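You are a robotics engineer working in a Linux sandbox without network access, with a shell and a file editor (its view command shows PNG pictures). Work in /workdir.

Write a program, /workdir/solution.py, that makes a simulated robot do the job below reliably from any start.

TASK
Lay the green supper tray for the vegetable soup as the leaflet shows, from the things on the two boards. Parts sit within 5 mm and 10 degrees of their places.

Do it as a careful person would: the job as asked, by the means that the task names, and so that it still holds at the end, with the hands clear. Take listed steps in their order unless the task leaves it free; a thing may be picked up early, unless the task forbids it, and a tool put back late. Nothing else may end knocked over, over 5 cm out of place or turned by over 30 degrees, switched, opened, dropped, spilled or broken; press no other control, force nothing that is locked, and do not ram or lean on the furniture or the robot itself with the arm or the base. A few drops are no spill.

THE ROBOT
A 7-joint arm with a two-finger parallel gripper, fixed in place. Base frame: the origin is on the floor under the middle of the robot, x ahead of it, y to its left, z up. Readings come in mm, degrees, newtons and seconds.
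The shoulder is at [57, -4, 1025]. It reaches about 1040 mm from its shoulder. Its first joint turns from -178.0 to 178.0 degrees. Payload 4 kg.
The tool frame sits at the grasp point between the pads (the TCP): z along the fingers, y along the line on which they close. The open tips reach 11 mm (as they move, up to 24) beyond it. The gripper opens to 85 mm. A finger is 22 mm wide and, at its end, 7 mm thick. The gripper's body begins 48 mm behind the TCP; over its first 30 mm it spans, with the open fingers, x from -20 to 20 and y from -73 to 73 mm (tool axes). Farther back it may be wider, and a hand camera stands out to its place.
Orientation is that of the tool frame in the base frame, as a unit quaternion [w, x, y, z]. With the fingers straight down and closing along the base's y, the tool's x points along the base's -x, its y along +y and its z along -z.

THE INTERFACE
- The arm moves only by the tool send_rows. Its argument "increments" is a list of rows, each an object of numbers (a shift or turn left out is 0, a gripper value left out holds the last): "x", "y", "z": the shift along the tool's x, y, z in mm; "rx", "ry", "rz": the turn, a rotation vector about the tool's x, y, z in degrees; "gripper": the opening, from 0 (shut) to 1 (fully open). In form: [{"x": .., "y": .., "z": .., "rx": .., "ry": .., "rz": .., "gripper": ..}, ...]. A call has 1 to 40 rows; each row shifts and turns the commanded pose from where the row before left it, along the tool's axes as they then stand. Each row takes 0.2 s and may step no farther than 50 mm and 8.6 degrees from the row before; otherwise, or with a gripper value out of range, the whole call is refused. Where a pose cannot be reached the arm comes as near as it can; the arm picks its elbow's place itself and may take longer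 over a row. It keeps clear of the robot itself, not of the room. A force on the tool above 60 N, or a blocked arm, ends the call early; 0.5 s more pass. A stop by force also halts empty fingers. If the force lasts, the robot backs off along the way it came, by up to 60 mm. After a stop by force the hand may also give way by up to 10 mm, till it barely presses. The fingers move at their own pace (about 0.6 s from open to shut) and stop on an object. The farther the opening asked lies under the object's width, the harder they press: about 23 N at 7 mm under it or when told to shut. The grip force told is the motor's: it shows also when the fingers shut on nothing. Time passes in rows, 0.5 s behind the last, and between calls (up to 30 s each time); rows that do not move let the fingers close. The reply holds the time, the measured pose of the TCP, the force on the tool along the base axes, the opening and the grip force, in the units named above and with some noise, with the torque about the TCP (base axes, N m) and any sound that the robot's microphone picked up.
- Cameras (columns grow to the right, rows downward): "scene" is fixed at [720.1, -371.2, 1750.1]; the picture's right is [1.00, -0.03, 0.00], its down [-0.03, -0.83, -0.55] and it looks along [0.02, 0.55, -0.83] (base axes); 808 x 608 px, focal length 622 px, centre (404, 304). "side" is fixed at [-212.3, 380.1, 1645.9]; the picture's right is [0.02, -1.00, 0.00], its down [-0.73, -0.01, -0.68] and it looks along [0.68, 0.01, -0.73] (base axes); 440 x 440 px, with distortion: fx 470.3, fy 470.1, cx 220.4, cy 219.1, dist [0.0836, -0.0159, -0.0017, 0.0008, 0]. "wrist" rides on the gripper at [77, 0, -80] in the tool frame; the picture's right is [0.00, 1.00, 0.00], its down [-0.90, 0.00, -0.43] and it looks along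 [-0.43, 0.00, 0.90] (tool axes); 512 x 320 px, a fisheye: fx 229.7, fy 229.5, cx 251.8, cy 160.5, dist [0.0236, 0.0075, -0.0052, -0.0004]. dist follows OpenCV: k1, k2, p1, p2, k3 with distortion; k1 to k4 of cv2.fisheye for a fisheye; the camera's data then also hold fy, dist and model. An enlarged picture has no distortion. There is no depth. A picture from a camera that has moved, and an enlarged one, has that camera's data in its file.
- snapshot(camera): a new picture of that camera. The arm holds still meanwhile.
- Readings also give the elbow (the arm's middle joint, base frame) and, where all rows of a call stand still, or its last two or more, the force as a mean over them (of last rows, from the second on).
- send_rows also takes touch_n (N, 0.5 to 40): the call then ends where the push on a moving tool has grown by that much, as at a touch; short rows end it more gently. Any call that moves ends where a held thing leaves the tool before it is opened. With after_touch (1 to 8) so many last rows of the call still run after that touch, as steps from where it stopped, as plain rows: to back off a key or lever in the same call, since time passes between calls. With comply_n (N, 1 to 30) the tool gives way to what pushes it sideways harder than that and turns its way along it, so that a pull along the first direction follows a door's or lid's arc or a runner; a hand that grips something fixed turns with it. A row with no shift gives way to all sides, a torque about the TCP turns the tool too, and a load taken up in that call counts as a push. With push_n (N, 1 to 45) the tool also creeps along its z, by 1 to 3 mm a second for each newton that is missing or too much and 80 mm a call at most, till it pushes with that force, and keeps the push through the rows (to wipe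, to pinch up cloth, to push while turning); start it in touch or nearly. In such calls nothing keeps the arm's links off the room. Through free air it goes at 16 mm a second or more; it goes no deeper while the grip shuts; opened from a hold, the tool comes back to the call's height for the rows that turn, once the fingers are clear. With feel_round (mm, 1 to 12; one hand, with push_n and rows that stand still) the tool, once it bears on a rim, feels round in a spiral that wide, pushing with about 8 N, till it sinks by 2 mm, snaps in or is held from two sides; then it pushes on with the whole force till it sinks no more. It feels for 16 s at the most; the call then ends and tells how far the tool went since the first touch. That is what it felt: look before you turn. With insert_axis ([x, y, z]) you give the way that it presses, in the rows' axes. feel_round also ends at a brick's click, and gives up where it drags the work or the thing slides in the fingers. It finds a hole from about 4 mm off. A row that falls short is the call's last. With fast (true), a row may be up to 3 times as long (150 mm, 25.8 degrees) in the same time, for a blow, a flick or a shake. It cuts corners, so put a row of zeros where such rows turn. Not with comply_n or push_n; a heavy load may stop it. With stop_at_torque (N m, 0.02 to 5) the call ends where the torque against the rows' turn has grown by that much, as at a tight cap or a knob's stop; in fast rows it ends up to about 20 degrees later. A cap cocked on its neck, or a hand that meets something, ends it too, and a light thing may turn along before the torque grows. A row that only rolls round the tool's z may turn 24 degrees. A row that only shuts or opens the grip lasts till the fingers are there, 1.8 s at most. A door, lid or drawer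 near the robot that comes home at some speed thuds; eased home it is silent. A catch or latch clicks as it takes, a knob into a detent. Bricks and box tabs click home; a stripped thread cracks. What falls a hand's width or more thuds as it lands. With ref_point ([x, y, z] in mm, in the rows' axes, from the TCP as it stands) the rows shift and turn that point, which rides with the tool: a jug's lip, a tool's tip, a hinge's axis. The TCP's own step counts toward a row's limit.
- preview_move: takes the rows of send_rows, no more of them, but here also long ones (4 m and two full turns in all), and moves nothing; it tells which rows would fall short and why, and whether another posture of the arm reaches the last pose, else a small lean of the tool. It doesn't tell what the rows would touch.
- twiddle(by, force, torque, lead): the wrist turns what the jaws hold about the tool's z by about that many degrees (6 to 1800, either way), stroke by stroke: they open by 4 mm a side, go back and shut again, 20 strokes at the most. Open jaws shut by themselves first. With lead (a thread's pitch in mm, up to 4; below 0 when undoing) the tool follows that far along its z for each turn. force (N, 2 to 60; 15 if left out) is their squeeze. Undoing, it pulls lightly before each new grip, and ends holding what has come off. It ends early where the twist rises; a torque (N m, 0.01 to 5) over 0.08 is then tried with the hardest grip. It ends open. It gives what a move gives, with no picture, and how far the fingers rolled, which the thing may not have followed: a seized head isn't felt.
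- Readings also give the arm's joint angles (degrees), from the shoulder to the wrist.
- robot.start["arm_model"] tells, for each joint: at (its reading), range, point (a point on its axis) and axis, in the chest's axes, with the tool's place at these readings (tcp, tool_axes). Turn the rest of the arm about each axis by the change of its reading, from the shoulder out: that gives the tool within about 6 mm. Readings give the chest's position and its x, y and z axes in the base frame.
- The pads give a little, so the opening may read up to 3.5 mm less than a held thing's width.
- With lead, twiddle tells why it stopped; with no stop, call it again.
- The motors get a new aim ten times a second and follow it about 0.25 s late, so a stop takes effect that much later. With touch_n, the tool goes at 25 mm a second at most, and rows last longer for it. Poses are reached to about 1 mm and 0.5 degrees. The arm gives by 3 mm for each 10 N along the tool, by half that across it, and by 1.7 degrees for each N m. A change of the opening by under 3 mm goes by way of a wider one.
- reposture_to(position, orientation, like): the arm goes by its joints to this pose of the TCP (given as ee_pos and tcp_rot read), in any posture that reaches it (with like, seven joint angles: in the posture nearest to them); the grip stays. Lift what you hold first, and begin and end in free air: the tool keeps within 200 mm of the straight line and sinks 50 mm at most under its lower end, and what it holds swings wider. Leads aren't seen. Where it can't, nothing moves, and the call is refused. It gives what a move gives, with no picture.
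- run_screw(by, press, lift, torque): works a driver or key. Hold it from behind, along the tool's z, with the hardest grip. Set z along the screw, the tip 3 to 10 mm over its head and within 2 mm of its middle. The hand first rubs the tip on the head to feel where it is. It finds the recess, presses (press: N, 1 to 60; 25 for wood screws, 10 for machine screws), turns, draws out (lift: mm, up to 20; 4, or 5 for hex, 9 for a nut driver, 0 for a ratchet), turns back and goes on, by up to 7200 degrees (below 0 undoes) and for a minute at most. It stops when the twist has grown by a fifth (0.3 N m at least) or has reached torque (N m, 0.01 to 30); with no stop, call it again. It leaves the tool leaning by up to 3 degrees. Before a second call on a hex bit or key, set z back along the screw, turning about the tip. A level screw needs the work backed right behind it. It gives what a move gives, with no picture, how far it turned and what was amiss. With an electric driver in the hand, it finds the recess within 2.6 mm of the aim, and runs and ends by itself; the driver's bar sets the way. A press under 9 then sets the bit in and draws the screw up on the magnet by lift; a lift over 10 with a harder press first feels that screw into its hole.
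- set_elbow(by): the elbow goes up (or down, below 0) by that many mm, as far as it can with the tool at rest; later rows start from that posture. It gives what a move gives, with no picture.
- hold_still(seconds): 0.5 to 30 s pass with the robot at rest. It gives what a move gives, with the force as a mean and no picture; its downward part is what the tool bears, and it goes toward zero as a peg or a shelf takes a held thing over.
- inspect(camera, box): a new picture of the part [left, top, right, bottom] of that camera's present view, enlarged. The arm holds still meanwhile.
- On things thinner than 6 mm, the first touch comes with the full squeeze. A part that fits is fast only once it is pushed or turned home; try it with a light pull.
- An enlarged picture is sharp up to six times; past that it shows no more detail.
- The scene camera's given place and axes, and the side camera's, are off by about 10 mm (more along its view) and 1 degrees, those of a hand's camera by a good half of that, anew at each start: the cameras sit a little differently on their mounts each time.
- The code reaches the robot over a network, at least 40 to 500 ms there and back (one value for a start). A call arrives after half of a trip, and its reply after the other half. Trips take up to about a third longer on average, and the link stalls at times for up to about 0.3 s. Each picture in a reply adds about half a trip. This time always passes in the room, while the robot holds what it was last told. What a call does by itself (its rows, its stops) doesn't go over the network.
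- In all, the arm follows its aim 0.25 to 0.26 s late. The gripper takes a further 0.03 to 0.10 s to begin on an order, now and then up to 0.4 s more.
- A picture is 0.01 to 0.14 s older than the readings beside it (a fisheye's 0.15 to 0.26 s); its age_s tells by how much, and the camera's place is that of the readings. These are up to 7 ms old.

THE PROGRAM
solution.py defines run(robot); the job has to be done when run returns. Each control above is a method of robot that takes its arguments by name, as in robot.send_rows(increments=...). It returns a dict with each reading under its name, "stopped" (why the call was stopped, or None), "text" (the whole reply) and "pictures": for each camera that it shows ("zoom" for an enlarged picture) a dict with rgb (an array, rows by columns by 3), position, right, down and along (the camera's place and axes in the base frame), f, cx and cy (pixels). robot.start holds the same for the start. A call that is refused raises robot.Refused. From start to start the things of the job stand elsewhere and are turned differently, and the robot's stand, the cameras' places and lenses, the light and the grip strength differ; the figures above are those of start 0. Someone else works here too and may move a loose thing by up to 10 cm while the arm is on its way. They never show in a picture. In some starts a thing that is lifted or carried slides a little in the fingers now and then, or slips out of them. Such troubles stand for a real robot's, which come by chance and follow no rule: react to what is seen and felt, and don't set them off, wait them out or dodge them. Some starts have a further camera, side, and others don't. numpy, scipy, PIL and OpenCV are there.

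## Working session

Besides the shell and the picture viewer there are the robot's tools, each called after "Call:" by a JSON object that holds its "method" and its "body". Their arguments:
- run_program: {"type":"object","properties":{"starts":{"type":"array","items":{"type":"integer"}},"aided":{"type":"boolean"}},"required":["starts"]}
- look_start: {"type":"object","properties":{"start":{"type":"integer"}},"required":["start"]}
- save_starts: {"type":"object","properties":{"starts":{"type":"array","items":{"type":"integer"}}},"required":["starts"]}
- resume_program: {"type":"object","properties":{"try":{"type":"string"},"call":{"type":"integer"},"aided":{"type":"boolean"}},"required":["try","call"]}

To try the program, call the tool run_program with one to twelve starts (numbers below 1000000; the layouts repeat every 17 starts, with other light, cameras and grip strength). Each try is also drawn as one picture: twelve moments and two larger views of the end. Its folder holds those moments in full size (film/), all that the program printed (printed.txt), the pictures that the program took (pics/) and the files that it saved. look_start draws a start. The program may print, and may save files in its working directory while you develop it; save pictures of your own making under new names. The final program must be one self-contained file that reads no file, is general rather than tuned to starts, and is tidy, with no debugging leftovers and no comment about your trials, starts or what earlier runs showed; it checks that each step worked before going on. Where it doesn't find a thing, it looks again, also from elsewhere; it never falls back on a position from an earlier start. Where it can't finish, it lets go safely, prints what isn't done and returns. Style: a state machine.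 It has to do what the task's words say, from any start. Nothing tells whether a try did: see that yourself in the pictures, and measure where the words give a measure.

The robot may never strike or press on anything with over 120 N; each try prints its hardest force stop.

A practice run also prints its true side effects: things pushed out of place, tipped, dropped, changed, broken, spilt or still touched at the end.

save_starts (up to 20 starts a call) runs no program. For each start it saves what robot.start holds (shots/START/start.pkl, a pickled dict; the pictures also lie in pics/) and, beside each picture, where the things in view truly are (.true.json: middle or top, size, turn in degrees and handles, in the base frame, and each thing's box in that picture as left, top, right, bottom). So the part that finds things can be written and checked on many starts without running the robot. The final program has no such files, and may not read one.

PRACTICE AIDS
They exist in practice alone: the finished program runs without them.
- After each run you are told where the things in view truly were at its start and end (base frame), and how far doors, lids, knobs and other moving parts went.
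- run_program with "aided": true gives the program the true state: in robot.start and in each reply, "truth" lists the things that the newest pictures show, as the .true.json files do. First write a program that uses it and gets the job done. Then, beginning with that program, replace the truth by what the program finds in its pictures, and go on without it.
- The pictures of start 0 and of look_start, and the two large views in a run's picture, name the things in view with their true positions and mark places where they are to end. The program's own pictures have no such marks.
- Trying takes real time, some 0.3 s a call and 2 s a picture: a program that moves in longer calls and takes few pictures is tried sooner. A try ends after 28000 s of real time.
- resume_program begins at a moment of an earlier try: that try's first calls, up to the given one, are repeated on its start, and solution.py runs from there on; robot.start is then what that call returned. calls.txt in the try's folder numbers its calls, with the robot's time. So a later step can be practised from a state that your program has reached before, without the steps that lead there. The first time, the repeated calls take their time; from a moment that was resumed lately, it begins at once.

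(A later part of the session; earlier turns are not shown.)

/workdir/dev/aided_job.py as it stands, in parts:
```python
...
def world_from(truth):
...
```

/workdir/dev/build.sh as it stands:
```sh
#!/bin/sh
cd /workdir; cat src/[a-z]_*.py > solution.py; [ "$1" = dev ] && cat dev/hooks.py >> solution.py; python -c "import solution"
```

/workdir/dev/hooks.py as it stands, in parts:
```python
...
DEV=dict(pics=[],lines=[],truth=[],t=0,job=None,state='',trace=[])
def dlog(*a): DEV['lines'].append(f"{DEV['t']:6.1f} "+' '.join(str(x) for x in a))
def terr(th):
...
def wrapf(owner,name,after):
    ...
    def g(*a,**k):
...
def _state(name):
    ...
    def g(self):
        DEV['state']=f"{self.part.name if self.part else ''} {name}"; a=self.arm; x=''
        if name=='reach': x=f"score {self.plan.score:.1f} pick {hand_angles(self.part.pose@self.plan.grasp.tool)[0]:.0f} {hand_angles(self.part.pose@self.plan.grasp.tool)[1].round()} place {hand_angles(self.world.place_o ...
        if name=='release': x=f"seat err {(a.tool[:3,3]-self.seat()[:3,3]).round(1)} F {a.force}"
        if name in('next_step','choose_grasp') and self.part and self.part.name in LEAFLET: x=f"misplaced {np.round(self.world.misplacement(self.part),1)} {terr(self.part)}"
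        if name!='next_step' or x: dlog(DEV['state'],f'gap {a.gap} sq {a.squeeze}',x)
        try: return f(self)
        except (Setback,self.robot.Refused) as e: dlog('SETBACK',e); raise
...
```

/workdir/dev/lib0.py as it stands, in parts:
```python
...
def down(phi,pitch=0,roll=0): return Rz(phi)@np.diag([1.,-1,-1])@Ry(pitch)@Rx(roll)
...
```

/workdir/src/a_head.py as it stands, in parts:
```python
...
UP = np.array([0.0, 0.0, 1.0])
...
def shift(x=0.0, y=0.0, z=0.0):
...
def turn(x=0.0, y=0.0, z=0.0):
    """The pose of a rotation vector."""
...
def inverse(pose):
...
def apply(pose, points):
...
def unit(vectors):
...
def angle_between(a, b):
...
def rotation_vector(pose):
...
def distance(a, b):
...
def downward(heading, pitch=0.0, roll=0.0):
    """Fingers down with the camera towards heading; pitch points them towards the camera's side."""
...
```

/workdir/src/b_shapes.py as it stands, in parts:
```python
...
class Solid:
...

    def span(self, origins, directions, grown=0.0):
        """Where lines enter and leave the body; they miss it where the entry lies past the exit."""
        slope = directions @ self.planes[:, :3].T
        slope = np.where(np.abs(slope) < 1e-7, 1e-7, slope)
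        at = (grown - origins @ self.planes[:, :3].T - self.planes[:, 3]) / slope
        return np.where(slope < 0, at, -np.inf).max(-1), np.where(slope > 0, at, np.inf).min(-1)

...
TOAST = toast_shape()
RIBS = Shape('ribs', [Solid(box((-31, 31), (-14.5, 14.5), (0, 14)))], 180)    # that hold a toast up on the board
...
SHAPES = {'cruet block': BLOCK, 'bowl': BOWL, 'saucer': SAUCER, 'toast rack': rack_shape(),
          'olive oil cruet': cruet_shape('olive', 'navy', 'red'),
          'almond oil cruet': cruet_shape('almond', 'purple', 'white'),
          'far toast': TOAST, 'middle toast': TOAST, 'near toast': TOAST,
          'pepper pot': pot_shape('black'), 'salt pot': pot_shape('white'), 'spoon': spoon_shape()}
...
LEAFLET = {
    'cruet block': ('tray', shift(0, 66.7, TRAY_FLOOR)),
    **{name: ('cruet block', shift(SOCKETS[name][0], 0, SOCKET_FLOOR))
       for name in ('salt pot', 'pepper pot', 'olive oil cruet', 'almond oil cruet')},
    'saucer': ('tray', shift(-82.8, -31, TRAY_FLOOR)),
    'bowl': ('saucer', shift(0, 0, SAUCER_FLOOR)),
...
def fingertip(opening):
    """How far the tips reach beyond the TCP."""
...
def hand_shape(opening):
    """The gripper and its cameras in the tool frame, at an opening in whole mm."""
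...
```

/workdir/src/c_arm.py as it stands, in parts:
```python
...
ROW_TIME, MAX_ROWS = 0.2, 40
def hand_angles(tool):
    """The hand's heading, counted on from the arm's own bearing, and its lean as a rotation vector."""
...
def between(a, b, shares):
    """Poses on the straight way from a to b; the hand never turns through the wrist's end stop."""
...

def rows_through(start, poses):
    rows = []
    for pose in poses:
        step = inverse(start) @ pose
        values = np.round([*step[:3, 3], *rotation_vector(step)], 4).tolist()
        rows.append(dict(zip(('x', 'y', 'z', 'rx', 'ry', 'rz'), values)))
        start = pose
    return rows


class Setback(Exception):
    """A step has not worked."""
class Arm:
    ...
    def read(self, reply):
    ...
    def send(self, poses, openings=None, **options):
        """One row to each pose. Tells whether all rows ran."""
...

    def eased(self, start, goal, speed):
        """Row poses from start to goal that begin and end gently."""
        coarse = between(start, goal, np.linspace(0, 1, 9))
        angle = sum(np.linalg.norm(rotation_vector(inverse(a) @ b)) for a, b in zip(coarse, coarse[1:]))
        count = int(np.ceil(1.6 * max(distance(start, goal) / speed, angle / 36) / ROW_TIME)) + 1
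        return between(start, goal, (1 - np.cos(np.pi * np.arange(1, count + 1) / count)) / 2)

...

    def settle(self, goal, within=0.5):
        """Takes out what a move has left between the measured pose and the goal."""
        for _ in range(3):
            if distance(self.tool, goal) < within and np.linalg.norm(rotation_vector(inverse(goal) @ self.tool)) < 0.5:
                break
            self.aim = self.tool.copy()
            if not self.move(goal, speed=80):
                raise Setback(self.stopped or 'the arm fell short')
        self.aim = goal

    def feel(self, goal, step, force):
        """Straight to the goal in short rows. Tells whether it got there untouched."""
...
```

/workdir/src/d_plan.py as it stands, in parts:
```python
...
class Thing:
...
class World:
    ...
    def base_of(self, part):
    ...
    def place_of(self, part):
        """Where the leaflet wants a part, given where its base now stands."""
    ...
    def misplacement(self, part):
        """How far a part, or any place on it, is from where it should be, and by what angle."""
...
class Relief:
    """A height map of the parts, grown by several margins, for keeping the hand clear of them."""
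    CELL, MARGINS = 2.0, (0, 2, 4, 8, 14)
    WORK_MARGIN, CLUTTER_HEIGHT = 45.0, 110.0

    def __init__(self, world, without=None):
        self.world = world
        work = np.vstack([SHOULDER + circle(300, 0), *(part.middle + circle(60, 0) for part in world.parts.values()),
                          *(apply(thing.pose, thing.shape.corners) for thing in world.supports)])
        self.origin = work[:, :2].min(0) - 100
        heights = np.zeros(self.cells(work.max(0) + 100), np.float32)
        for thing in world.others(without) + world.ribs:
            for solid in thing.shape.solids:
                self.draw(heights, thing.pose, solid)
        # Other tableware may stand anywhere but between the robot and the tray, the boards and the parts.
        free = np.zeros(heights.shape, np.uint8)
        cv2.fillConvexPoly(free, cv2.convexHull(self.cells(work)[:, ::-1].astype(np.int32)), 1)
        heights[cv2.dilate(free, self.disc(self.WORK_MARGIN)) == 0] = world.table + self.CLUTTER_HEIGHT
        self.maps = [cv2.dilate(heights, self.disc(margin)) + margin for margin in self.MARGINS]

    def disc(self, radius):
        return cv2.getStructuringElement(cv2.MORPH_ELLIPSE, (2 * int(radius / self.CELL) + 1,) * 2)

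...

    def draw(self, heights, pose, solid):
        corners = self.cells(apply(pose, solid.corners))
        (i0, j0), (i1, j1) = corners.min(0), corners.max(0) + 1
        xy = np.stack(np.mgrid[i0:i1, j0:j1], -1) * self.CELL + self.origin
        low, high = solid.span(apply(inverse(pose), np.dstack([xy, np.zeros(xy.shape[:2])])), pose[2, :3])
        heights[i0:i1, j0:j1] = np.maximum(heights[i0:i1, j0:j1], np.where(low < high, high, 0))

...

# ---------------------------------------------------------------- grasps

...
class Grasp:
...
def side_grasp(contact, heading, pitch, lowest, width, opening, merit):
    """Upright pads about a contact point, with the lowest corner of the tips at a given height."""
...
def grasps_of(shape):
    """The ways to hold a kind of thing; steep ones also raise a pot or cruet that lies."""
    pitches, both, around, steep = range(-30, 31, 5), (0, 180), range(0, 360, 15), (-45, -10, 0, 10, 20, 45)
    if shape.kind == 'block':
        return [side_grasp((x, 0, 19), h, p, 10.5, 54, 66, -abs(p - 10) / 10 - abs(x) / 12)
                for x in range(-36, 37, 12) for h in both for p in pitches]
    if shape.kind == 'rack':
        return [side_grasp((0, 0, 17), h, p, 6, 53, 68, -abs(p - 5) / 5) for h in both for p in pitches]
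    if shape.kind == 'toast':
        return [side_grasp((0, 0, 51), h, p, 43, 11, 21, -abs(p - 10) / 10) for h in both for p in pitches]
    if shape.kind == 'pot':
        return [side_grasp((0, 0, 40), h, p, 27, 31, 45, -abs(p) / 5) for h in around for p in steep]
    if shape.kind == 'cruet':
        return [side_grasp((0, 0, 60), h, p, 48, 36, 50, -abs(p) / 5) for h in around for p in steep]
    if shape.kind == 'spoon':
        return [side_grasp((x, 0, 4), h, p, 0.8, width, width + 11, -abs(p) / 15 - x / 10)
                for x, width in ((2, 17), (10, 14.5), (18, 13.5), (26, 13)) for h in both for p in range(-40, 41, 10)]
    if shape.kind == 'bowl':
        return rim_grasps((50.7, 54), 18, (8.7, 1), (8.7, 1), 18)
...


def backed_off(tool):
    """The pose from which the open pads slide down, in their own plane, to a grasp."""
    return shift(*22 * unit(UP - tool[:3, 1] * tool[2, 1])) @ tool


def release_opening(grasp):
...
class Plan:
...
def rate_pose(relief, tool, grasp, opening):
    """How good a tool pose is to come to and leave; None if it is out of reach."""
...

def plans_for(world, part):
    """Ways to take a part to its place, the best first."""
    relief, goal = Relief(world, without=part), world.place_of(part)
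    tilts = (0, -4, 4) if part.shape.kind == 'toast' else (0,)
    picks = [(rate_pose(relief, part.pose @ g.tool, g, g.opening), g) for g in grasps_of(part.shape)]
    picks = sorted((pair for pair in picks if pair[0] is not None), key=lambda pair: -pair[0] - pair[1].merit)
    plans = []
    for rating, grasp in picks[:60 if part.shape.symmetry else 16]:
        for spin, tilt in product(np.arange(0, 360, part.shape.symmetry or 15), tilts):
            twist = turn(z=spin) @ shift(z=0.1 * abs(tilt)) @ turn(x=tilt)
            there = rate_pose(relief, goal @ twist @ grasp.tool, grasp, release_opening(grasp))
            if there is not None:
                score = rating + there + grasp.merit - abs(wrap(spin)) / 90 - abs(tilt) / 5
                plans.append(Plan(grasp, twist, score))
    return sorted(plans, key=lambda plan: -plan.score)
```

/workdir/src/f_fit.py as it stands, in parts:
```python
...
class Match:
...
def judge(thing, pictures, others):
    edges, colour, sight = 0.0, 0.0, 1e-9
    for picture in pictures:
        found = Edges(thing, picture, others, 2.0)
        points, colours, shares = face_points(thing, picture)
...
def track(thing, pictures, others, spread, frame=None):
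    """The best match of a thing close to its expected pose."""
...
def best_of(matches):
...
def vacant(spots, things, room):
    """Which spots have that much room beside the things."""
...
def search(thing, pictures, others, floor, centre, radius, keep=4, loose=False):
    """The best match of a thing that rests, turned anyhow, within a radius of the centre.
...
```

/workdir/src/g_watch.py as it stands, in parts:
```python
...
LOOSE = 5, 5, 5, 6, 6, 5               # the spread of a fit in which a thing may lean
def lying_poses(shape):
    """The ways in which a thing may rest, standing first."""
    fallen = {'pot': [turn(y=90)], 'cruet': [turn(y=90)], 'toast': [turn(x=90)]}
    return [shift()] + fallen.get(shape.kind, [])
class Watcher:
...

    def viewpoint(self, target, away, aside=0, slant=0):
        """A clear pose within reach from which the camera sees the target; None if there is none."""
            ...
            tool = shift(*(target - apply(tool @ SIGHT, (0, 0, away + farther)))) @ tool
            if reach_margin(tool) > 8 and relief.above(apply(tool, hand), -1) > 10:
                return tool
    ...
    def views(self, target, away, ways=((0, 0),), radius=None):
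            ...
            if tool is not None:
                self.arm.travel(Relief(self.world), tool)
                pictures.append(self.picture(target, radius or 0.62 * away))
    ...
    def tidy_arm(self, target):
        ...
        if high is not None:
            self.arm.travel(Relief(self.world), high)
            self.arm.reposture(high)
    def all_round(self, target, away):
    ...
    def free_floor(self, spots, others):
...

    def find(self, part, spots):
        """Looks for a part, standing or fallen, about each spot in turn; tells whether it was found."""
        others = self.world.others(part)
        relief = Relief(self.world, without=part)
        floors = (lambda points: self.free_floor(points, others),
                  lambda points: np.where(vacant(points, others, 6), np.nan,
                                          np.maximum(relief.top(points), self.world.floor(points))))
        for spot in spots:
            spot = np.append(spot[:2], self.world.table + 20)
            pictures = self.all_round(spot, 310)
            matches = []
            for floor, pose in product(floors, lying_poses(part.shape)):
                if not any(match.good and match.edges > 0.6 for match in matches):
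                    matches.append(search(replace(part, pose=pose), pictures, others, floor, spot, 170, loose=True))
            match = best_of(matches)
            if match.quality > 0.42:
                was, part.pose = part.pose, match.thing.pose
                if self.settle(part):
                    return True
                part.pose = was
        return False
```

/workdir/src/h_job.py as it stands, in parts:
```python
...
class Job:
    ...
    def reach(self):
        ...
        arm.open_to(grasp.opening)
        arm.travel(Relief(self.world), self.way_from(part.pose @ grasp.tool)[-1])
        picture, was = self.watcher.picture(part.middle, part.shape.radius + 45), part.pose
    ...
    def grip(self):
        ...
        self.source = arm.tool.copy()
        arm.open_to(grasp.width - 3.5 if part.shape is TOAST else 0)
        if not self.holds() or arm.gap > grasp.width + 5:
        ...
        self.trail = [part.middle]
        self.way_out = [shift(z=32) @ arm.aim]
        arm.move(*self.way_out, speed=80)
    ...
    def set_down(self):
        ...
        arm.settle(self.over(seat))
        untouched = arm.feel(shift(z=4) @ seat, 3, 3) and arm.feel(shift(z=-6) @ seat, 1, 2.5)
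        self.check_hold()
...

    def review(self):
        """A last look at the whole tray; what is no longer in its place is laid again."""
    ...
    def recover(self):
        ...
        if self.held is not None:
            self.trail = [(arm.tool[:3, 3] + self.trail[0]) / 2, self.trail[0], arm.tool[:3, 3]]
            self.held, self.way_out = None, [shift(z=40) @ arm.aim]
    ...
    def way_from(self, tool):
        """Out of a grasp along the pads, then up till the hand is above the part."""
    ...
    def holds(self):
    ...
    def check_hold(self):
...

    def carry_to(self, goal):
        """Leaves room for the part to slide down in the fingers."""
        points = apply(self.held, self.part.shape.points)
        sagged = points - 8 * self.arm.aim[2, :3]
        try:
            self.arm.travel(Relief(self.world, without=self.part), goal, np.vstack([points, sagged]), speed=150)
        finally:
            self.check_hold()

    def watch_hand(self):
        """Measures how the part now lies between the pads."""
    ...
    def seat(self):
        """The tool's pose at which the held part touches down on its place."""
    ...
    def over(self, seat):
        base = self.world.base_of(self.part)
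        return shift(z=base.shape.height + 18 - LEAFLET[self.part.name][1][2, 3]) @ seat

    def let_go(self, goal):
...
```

```bash
cd /workdir; python - <<'EOF'
s=open('src/c_arm.py').read()
a=s.index('    def eased(self'); b=s.index('    def settle(self')
s=s[:a]+'''    def follow(self, legs, speed):
        """Along each leg, a list of poses, and to rest."""
        return self.send([pose for leg in legs for pose in eased(leg, speed)] + [legs[-1][-1]] * 2)

    def move(self, *goals, speed=220.0):
        """Straight from goal to goal, through free air."""
        return self.follow([between(a, b, np.linspace(0, 1, 9)) for a, b in zip([self.aim, *goals], goals)], speed)

    def travel(self, legs, speed=220.0):
        if not self.follow(legs, speed):
            raise Setback(self.stopped or 'the arm fell short')

'''+s[b:]
s=s.replace('''def rows_through(''','''def eased(leg, speed):
    """Row poses along a list of poses, that begin and end gently; speed is the top speed."""
    times = np.cumsum([0] + [max(distance(a, b) / speed, np.linalg.norm(rotation_vector(inverse(a) @ b)) / 36)
                             for a, b in zip(leg, leg[1:])])
    if times[-1] < 1e-4:
        return []
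    count = int(np.ceil(1.6 * times[-1] / ROW_TIME)) + 1
    wanted = times[-1] * (1 - np.cos(np.pi * np.arange(1, count) / count)) / 2
    marks = np.interp(wanted, times, np.arange(len(leg)))
    return [between(leg[int(mark)], leg[int(mark) + 1], [mark % 1])[0] for mark in marks] + [leg[-1]]


def rows_through(''')
s=s.replace('''            if not self.move(goal, speed=80):
                raise Setback(self.stopped or 'the arm fell short')
''','''            self.travel([[self.aim, goal]], speed=80)
''')
open('src/c_arm.py','w').write(s)

s=open('src/d_plan.py').read()
s=s.replace('''        self.maps = [cv2.dilate(heights, self.disc(margin)) + margin for margin in self.MARGINS]
''','''        self.maps = [cv2.dilate(heights, self.disc(margin)) + margin for margin in self.MARGINS]
        floor = world.floor(self.spots(0, heights.shape)).astype(np.float32)
        self.roof = np.maximum(self.maps[-1], cv2.dilate(floor, self.disc(self.MARGINS[-1])) + self.MARGINS[-1])
''')
a=s.index('    def draw(self'); b=s.index('# ---------------------------------------------------------------- grasps')
s=s[:a]+'''    def spots(self, first, last):
        """The middles of a block of cells."""
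        cells = np.stack(np.indices(np.subtract(last, first)), -1) + first
        return np.pad(cells * self.CELL + self.origin, ((0, 0), (0, 0), (0, 1)))

    def draw(self, heights, pose, solid):
        corners = self.cells(apply(pose, solid.corners))
        first, last = corners.min(0), corners.max(0) + 1
        low, high = solid.span(apply(inverse(pose), self.spots(first, last)), pose[2, :3])
        block = heights[first[0]:last[0], first[1]:last[1]]
        np.maximum(block, np.where(low < high, high, 0), out=block)

    def above(self, points, heights):
        """How high each point is above one of the maps."""
        cells = np.clip(self.cells(points), 0, np.array(heights.shape) - 1)
        return points[..., 2] - heights[cells[..., 0], cells[..., 1]]

    def clearance(self, points):
        """The widest margin that the points keep, or how deep they lie in something as a negative."""
        points = points[points[:, 2] < self.world.table + 140]
        if not len(points):
            return self.MARGINS[-1]
        depth = min(self.above(points, self.maps[0]).min(), (points[:, 2] - self.world.floor(points)).min())
        if depth < 0:
            return depth
        return max(margin for margin, heights in zip(self.MARGINS, self.maps) if self.above(points, heights).min() >= 0)

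    def raised(self, poses, points, steepness):
        """The poses, each as low as the points that ride on the tool allow, with no sudden climb."""
        riding = points @ poses[:, :3, :3].transpose(0, 2, 1) + poses[:, None, :3, 3]
        least = poses[:, 2, 3] + 6 - self.above(riding, self.roof).min(1)
        least[[0, -1]] = np.maximum(least[[0, -1]], poses[[0, -1], 2, 3])
        apart = np.abs(np.arange(len(poses))[:, None] - np.arange(len(poses)))
        poses = poses.copy()
        poses[:, 2, 3] = (least - steepness * self.STRIDE * np.maximum(apart - 1, 0)).max(1)
        return poses

    def strides(self, start, goal):
        count = max(distance(start, goal) / self.STRIDE, abs(hand_angles(start)[0] - hand_angles(goal)[0]) / 6, 8)
        shares = np.linspace(0, 1, int(count) + 1)
        return shares, np.array(between(start, goal, shares))

    def route(self, start, goal, hand):
        """The legs of a way for the empty hand: up, across over everything, and down."""
        poses = self.strides(start, goal)[1]
        poses[:, 2, 3] = np.maximum(poses[:, 2, 3], self.raised(poses, hand, 0.5)[:, 2, 3])
        return [[start, poses[0]], list(poses), [poses[-1], goal]]

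    def carrying_route(self, start, goal, hand, load):
        """The same with a load: low, and as little as may be over other things or near the table's edge."""
        shares, straight = self.strides(start, goal)
        middle = load.mean(0)
        line = apply(start, middle) + np.outer(shares, apply(goal, middle) - apply(start, middle))
        side = unit(np.cross(UP, line[-1] - line[0]))
        safe = ConvexHull(np.vstack([apply(thing.pose, thing.shape.corners)[:, :2] for thing in self.world.supports]))
        ways = []
        for bow, skew in [(0, 1), *product((-150, -100, -60, -30, 30, 60, 100, 150), (0.6, 1, 1.7))]:
            path = line + np.outer(bow * np.sin(np.pi * shares ** skew), side)
            poses = straight.copy()
            poses[:, :3, 3] = path - poses[:, :3, :3] @ middle
            poses = self.raised(poses, np.vstack([hand, load]), 1.5)
            riding = load @ poses[:, :3, :3].transpose(0, 2, 1) + poses[:, None, :3, 3]
            fall = riding[..., 2].min(1) - self.world.floor(path)
            over_things = (self.above(riding, self.maps[2]) < riding[..., 2] - self.world.table).mean(1)
            outward = (path[:, :2] @ safe.equations[:, :2].T + safe.equations[:, 2]).max(1)
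            risk = 25 + fall + 150 * np.sqrt(over_things) + np.maximum(outward + 70, 0) ** 2 / 40
            ways.append((risk[1:] @ (np.linalg.norm(np.diff(path, axis=0), axis=1) + 1), poses))
        ways = [poses for _, poses in sorted(ways, key=lambda way: way[0])]
        poses = next((way for way in ways if min(map(reach_margin, way[::2])) > -3), ways[0])
        return [[start, poses[0]], list(poses), [poses[-1], goal]]


'''+s[b:]
s=s.replace("    CELL, MARGINS = 2.0, (0, 2, 4, 8, 14)","    CELL, STRIDE, MARGINS = 2.0, 10.0, (0, 2, 4, 8, 14)")
s=s.replace('''        return [side_grasp((0, 0, 51), h, p, 43, 11, 21, -abs(p - 10) / 10) for h in both for p in pitches]
''','''        return ([side_grasp((0, 0, 44), h, p, 32, 11, 21, -abs(p - 10) / 10) for h in both for p in pitches]
                + [side_grasp((-25 * np.sign(p) * np.cos(np.radians(h)), 0, 44), h, p, 29, 11, 21, -6)
                   for h in both for p in (-55, -45, 45, 55)])
''')
s=s.replace('''def backed_off(tool):''','''def on_end_ways():
    """Grasps across a flat toast, each with a pose in which they stand it on end in its slot."""
    for face, end, heading, lean in product((90, -90), (1, -1), (90, -90), (40, 50)):
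        tool = (shift(10 * end, 0, 28.8) @ turn(x=face) @ turn(y=lean * end) @ downward(heading + 90)
                @ shift(z=-4.5 - fingertip(58)))
        for spin in (0, 180):
            yield Grasp(tool, 57.5, 72), turn(z=spin) @ shift(-22 * -end, 0, 45.6) @ turn(y=-92.5 * end)


def backed_off(tool):''')
a=s.index('def plans_for(')
s=s[:a]+'''def plans_for(world, part):
    """Ways to take a part to its place, the best first."""
    relief, goal, shape = Relief(world, without=part), world.place_of(part), part.shape
    if shape is TOAST and abs(part.pose[2, 1]) > 0.7:
        ways = list(on_end_ways())
    else:
        twists = [turn(z=spin) @ shift(z=0.1 * abs(tilt)) @ turn(x=tilt) for spin in range(0, 360, shape.symmetry or 15)
                  for tilt in ((0, -4, 4) if shape is TOAST else (0,))]
        ways = list(product(grasps_of(shape), twists))
    picks = {grasp: rate_pose(relief, part.pose @ grasp.tool, grasp, grasp.opening) for grasp in dict(ways)}
    best = sorted((grasp for grasp in picks if picks[grasp] is not None), key=lambda g: -picks[g] - g.merit)
    best = best[:60 if shape.symmetry else 16]
    plans = []
    for grasp, twist in ways:
        place = goal @ twist @ grasp.tool
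        there = rate_pose(relief, place, grasp, release_opening(grasp)) if grasp in best else None
        if there is not None:
            swung = abs(hand_angles(place)[0] - hand_angles(part.pose @ grasp.tool)[0])
            score = picks[grasp] + there + grasp.merit - swung / 40 - min(angle_between(twist[:3, 2], UP), 4) / 5
            plans.append(Plan(grasp, twist, score))
    return sorted(plans, key=lambda plan: -plan.score)
'''
open('src/d_plan.py','w').write(s)

s=open('src/g_watch.py').read()
s=s.replace("relief.above(apply(tool, hand), -1) > 10","relief.above(apply(tool, hand), relief.roof).min() > 10")
s=s.replace("self.arm.travel(Relief(self.world), tool)","self.go(tool)").replace("self.arm.travel(Relief(self.world), high)","self.go(high)")
s=s.replace('''    def viewpoint(self''','''    def go(self, tool):
        self.arm.travel(Relief(self.world).route(self.arm.aim, tool, hand_shape(round(self.arm.gap)).points))

    def viewpoint(self''')
s=s.replace("'toast': [turn(x=90)]}","'toast': [turn(x=90), turn(y=92.5)]}")
a=s.index('    def find(self')
s=s[:a]+'''    def find(self, part, spots):
        """Looks for a part, standing or fallen, about each spot in turn; tells whether it was found."""
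        world, others = self.world, self.world.others(part)
        relief = Relief(world, without=part)

        def on_things(points):
            tops = points[:, 2] - relief.above(points, relief.maps[0])
            return np.where(vacant(points, others, 6), np.nan, np.maximum(tops, world.floor(points)))

        for spot in spots:
            spot = np.append(spot[:2], world.table + 20)
            pictures = self.all_round(spot, 310)
            matches = [Match(part, 0.0, 0.0, 0.0)]
            if len(world.parts) == len(SHAPES):
                matches.append(track(replace(part, pose=world.place_of(part)), pictures, others, LOOSE))
            for floor, pose in product((lambda points: self.free_floor(points, others), on_things),
                                       lying_poses(part.shape)):
                if not any(match.good and match.edges > 0.6 for match in matches):
                    matches.append(search(replace(part, pose=pose), pictures, others, floor, spot, 170, loose=True))
            match = best_of(matches)
            if match.quality > 0.42:
                was, part.pose = part.pose, match.thing.pose
                if self.settle(part):
                    return True
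                part.pose = was
        return False
'''
open('src/g_watch.py','w').write(s)

s=open('src/f_fit.py').read()
s=s.replace('''    edges, colour, sight = 0.0, 0.0, 1e-9
    for picture in pictures:
''','''    """How well the pictures bear out a thing; not at all where it would only be a twin's double."""
    edges, colour, sight = 0.0, 0.0, 1e-9
    double = any(other.shape is thing.shape and thing.shape.hull.holds(apply(inverse(other.pose), thing.middle), 4)
                 for other in others)
    for picture in [] if double else pictures:
''')
open('src/f_fit.py','w').write(s)
s=open('src/b_shapes.py').read()
s=s.replace('''    def span(self''','''    def holds(self, point, grown):
        return (self.planes[:, :3] @ point + self.planes[:, 3]).max() < grown

    def span(self''')
open('src/b_shapes.py','w').write(s)

s=open('src/h_job.py').read()
s=s.replace("arm.travel(Relief(self.world), self.way_from(part.pose @ grasp.tool)[-1])","self.watcher.go(self.way_from(part.pose @ grasp.tool)[-1])")
s=s.replace("grasp.width - 3.5 if","grasp.width - 4.5 if").replace("shift(z=32) @ arm.aim","shift(z=28) @ arm.aim")
a=s.index("        untouched = arm.feel"); b=s.index("    def review(self")
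s=s[:a]+'''        for _ in range(3):    # a touch high up may be no more than rubbing on a socket's wall
            before = arm.tool[2, 3]
            untouched = arm.feel(shift(z=4) @ seat, 3, 3) and arm.feel(shift(z=-8) @ seat, 1, 2.5)
            self.check_hold()
            if untouched or arm.tool[2, 3] < seat[2, 3] + 4 or arm.tool[2, 3] > before - 1:
                break
        if untouched:
            raise Setback('nothing bears it at its place')
        if arm.tool[2, 3] - seat[2, 3] > 13:    # less than that is a slide in the fingers
            self.watch_hand()
            if arm.tool[2, 3] - self.seat()[2, 3] > 10:
                self.setbacks[part.name, 'rim'] += 1
                raise Setback('it stops short of its place')
        return self.release

    def release(self):
        part, twist = self.part, self.plan.twist
        self.let_go(self.world.place_of(part) @ twist)
        if part.lean < 45:
            part.pose = self.world.place_of(part)
            self.layings[part.name] += 1
        return self.look

'''+s[b:]
s=s.replace("self.trail = [(arm.tool[:3, 3] + self.trail[0]) / 2, self.trail[0], arm.tool[:3, 3]]","self.trail = list(np.linspace(apply(arm.tool @ self.held, self.part.shape.middle), self.trail[0], 3))")
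a=s.index("    def carry_to(self"); b=s.index("    def watch_hand(self")
s=s[:a]+'''    def carry_to(self, goal):
        arm = self.arm
        legs = Relief(self.world, without=self.part).carrying_route(
            arm.aim, goal, hand_shape(round(arm.gap)).points, apply(self.held, self.part.shape.points))
        try:
            arm.travel(legs, speed=120)
        finally:
            self.check_hold()

'''+s[b:]
s=s.replace("shift(z=base.shape.height + 18 - LEAFLET","shift(z=base.shape.height + 16 - LEAFLET")
open('src/h_job.py','w').write(s)
s=open('dev/hooks.py').read()
s=s.replace("        if name in('next_step','choose_grasp')","        if name=='release': DEV['out']=unit((a.tool[:3,3]-self.world.place_of(self.part)[:3,3])*[1,1,0]) if self.plan.grasp.width<5 else unit(a.tool[:3,0]*[1,1,0])\n        if name in('next_step','choose_grasp')")
s=s.replace("""x=f"misplaced {np.round(self.world.misplacement(self.part),1)} {terr(self.part)}\"""","""o=DEV.get('out',UP); d=self.part.pose[:3,3]-self.world.place_of(self.part)[:3,3]; x=f"misplaced {np.round(self.world.misplacement(self.part),1)} out/side {d@o:.1f} {d@np.cross(UP,o):.1f} {terr(self.part)}\"""")
s+='''wrapf(Relief,'carrying_route',lambda r,dt,rel,s,g,h,l:dlog('   route',[(*apply(p,l.mean(0))[:2].round().astype(int).tolist(),int(apply(p,l)[:,2].min()-730)) for p in r[1][::max(1,len(r[1])//7)]],f'{dt:.1f}s'))
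'''
open('dev/hooks.py','w').write(s)
EOF
sh dev/build.sh dev; cat dev/plantest.py; cat > dev/plantest.py <<'EOF'
from dev.lib import *
import json
def show(w,th):
    t=time.time(); P=plans_for(w,th)
    if not P: print(th.name,'NO PLAN'); return
    p=P[0]; pick=th.pose@p.grasp.tool; place=w.place_of(th)@p.twist@p.grasp.tool; rel=Relief(w,th); g=p.grasp
    cl=[rel.clearance(apply(x,hand_shape(round(o)).points)) for x,o in((pick,g.opening),(place,release_opening(g)))]
    load=apply(inverse(g.tool)@g.tilt,th.shape.points); t1=time.time()
    r=rel.carrying_route(shift(z=28)@pick,shift(z=w.base_of(th).shape.height+16-LEAFLET[th.name][1][2,3])@place,hand_shape(round(g.width)).points,load)[1]
    T=inverse(w.tray.pose)
    print(f'{th.name[:9]:9s} {p.score:5.1f} h{hand_angles(pick)[0]:4.0f}>{hand_angles(place)[0]:4.0f} lean {np.linalg.norm(hand_angles(pick)[1]):2.0f}>{np.linalg.norm(hand_angles(place)[1]):2.0f} cl',np.round(cl,1),' '.join('%d,%d,%d'%(*apply(T@q,load.mean(0))[:2],apply(q,load)[:,2].min()-730) for q in r[::max(1,len(r)//6)]),f'{t1-t:.1f}+{time.time()-t1:.1f}s')
    return p
for k in sys.argv[1:]:
    w=world_from(json.load(open(f'shots/{k}/pics/000_scene.true.json'))['things']); print('layout',k)
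    w.ribs=[Thing('r',RIBS,t.pose) for t in w.parts.values() if t.shape is TOAST]
    for n in LEAFLET:
        th=w.parts[n]; show(w,th)
        if n in('near toast','far toast'):
            th.pose=w.boards[1].pose@shift(-60,20,14.4)@turn(z=70)@turn(x=90); p=show(w,th)
            if p: th.pose=w.place_of(th)@p.twist; print('   on end z',(apply(th.pose,TOAST.corners)[:,2].min()-w.place_of(th)[2,3]).round(1),apply(p.twist,TOAST.middle).round(1)); show(w,th)
        if n in('salt pot','almond oil cruet'):
            th.pose=w.boards[1].pose@shift(-30,70,9+(15.5 if 'pot' in n else 18))@turn(z=170)@turn(y=90); show(w,th)
        th.pose=w.place_of(th)
EOF
python -m dev.plantest 2 6
```

```text
import sys,json,time; sys.path.insert(0,'/workdir')
from solution import *
for st in map(int,sys.argv[1:]):
    tr=json.load(open(f'/workdir/shots/{st}/pics/000_scene.true.json'))['things']
    w=world_from(tr); print('START',st,len(w.parts))
    for n in LEAFLET:
        th=w.parts[n]; t=time.time(); ps=plans_for(w,th,w.place_of(n)); p=ps[0]; g=p.grasp; p.pick=th.pose@g.tool; p.goal=w.place_of(n); p.place=p.goal@p.twist@g.tool
        rel=Relief(w,th); cl=lambda T,o: min(rel.clearance(apply(T,hand_shape(round(k)).points)) for k in (o,g.width))
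        f=lambda T:f"h{hand_angles(T)[0]:.0f} lean{angle_between(-UP,T[:3,2]):.0f} to{bearing(-T[:3,2]):.0f} reach{reach_margin(T):.0f}"
        print(f"{n:17s} {time.time()-t:.1f}s sc{p.score:.1f} tcp{g.tool[:3,3].round()} pick {f(p.pick)} cl{cl(p.pick,g.opening):.1f} | place {f(p.place)} cl{cl(p.place,release_opening(g)):.1f}")
        th.pose=p.goal
layout 2
cruet blo  21.3 h -48> -47 lean 25>25 cl [ 2 14] 324,54,64 273,56,96 223,58,68 172,59,35 121,61,35 71,63,36 20,65,36 2.1+0.3s
salt pot   28.0 h  -3>  -2 lean  0> 0 cl [14  4] 237,-88,36 189,-70,36 135,-60,36 81,-53,23 32,-36,23 -3,2,49 -24,66,49 2.8+0.2s
salt pot   12.9 h -58> -62 lean 45>45 cl [8 4] 288,60,37 243,54,31 198,40,30 153,22,37 108,7,25 64,6,29 19,26,49 -23,66,50 2.4+0.3s
pepper po  27.6 h  -3>  -2 lean  0> 0 cl [14  4] 308,-19,36 267,20,88 218,38,78 168,49,37 117,56,49 65,62,49 3.3+0.2s
olive oil  34.4 h -18> -17 lean  0> 0 cl [14 14] 238,-18,37 187,-13,36 134,-16,36 80,-22,23 28,-22,23 -18,-2,41 -58,42,87 3.0+0.3s
almond oi  34.7 h -18> -17 lean  0> 0 cl [14 14] 307,-89,37 281,-56,29 253,-25,29 223,1,29 189,23,36 152,41,36 113,55,49 72,66,49 2.6+0.2s
almond oi  22.8 h -58> -62 lean 45>45 cl [14 14] 261,65,36 228,39,34 194,36,32 161,41,38 128,49,35 95,59,50 1.8+0.2s
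saucer     23.9 h -12>  -2 lean 45>45 cl [ 8 14] -422,6,29 -366,-26,77 -309,-36,83 -250,-38,83 -191,-37,81 -131,-34,36 2.2+0.3s
bowl       35.6 h  63>  58 lean  9> 9 cl [14 14] -276,21,37 -246,13,29 -215,4,28 -184,-3,40 -154,-11,40 -123,-19,40 -93,-28,40 2.5+0.2s
toast rac  30.9 h 138>  43 lean 10>10 cl [14 14] -267,-86,36 -204,-92,48 -142,-93,80 -80,-88,81 -20,-75,81 38,-55,67 97,-30,30 0.9+0.4s
far toast  17.9 h -48> -48 lean 20>20 cl [4 4] 425,-29,47 377,25,29 327,37,29 275,35,29 223,25,35 170,12,54 118,-1,54 1.2+0.4s
far toast NO PLAN
middle to  12.0 h 132> 133 lean 10>11 cl [4 2] 424,-65,47 373,-60,43 322,-55,31 271,-50,29 220,-45,35 168,-40,54 117,-35,70 1.5+0.2s
near toas  23.7 h -48> -47 lean 10>11 cl [14  2] 424,-102,43 375,-95,43 325,-89,42 275,-82,29 226,-75,35 176,-69,54 127,-62,54 1.3+0.3s
near toas  25.6 h  22>-136 lean 40>50 cl [14 14] 315,-5,37 281,-17,31 248,-33,32 216,-51,31 183,-65,30 148,-71,51 110,-64,69 0.6+0.2s
   on end z -3.8 [-7.   0.  44.3]
near toas   0.2 h -47> -45 lean 37>55 cl [2 0] 90,-56,92 91,-56,86 92,-57,80 93,-57,84 94,-57,86 95,-57,92 96,-58,95 97,-58,92 98,-58,93 1.9+0.1s
spoon      26.6 h 138>  43 lean 40>40 cl [14 14] -409,-100,37 -338,-92,29 -266,-89,29 -193,-88,29 -122,-81,81 -53,-61,82 12,-27,63 1.4+0.2s
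layout 6
cruet blo  18.7 h -48> -41 lean 25>25 cl [ 2 14] 333,62,72 282,63,96 232,63,87 181,64,35 131,65,35 80,65,35 30,66,36 1.3+0.3s
salt pot   28.0 h  -3>   4 lean  0> 0 cl [14  4] 232,-70,36 183,-55,36 130,-49,36 75,-44,23 27,-28,23 -6,13,49 2.8+0.2s
salt pot   10.7 h -58> -56 lean 45>45 cl [8 4] 298,72,37 243,62,67 187,41,84 132,18,35 77,8,23 21,28,49 2.3+0.2s
pepper po  22.4 h  -3>   4 lean 10>10 cl [8 4] 310,-9,95 247,-46,115 188,-68,54 136,-66,36 91,-36,23 52,15,49 2.8+0.2s
olive oil  34.5 h  -3> -11 lean  0> 0 cl [14 14] 240,-1,37 188,-3,36 133,-21,36 77,-43,23 23,-55,23 -23,-34,23 -60,31,79 2.7+0.3s
almond oi  34.9 h  -3> -11 lean  0> 0 cl [14 14] 302,-79,37 275,-46,29 247,-15,29 216,10,29 181,31,36 144,47,36 103,59,49 3.4+0.2s
almond oi  20.9 h -58> -71 lean 45>45 cl [14 14] 272,81,36 240,52,34 207,46,32 174,47,29 140,52,36 106,59,49 73,66,51 1.8+0.2s
saucer     23.8 h -15> -11 lean 45>45 cl [ 8 14] -440,55,29 -382,41,80 -324,26,83 -266,12,83 -208,-1,82 -150,-15,36 -92,-29,39 2.5+0.5s
bowl       35.5 h  45>  34 lean  9> 9 cl [14 14] -293,46,37 -265,36,29 -236,25,29 -207,15,35 -178,4,40 -150,-6,40 -121,-16,40 -92,-27,40 3.4+0.2s
toast rac  31.1 h 135>  49 lean 10>10 cl [14 14] -302,-61,36 -242,-31,34 -181,-22,79 -119,-19,81 -57,-21,81 4,-24,81 66,-28,23 0.9+0.4s
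far toast  16.7 h -48> -42 lean 30>30 cl [4 4] 426,-31,47 378,23,29 327,35,29 276,34,29 223,25,35 171,12,54 118,-1,54 0.8+0.2s
far toast  23.1 h  22>-130 lean 40>50 cl [ 8 14] 318,4,37 281,2,32 245,1,32 208,0,31 172,-2,35 136,-3,54 99,-5,54 0.6+0.2s
   on end z -3.8 [-7.   0.  44.3]
far toast  13.0 h 139> -41 lean 38>55 cl [14  2] 90,-5,54 91,-5,55 92,-5,54 94,-5,55 95,-5,55 96,-5,54 97,-5,54 1.3+0.2s
middle to  15.6 h -48> -42 lean 20>20 cl [4 2] 421,-67,47 370,-62,43 320,-56,29 269,-51,29 218,-46,35 168,-40,54 117,-35,68 0.9+0.2s
near toas  21.4 h -48> -42 lean 30>30 cl [14  2] 417,-102,43 371,-70,43 321,-59,42 271,-54,29 220,-54,59 169,-55,86 117,-57,86 1.2+0.2s
near toas  27.4 h  22>-130 lean 40>50 cl [14 14] 318,4,37 285,-19,32 251,-39,32 216,-53,31 179,-60,30 140,-61,54 100,-57,80 0.6+0.2s
   on end z -3.8 [-7.   0.  44.3]
near toas   6.3 h -41> -39 lean 47>45 cl [2 2] 90,-56,87 91,-56,93 92,-57,86 93,-57,84 94,-57,80 95,-57,86 96,-58,94 97,-58,92 98,-58,98 1.7+0.1s
spoon      26.6 h 135>  49 lean 40>40 cl [14 14] -444,-51,37 -375,-48,29 -306,-44,29 -238,-40,29 -169,-37,72 -101,-33,82 -32,-29,82 1.4+0.3s
```

```bash
cd /workdir; ls; wc -l src/* dev/*.py; ls runs | tail -20
```

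```text
dev
pics
runs
shots
solution.py
src
start0
    82 src/a_head.py
   201 src/b_shapes.py
   144 src/c_arm.py
   316 src/d_plan.py
   191 src/e_picture.py
   269 src/f_fit.py
   227 src/g_watch.py
   322 src/h_job.py
   131 dev/aided_job.py
    73 dev/cam.py
    15 dev/data.py
    59 dev/hooks.py
    25 dev/lib.py
    55 dev/lib0.py
    28 dev/meas.py
    10 dev/mont.py
    28 dev/plan.py
    23 dev/plantest.py
    11 dev/showlog.py
    11 dev/survey_job.py
    25 dev/t_hand.py
     8 dev/t_over.py
    19 dev/t_refine.py
    17 dev/t_search.py
    26 dev/t_shape.py
    30 dev/t_shape2.py
    37 dev/t_shape3.py
     6 dev/tmp.py
     8 dev/tr.py
  2397 total
007_start0
008_start0
009_start0
009_start6
010_start1
010_start2
010_start3
010_start4
011_start22
011_start24
011_start25
011_start26
011_start27
011_start28
011_start29
011_start30
011_start31
011_start32
012_start1
013_start2
```

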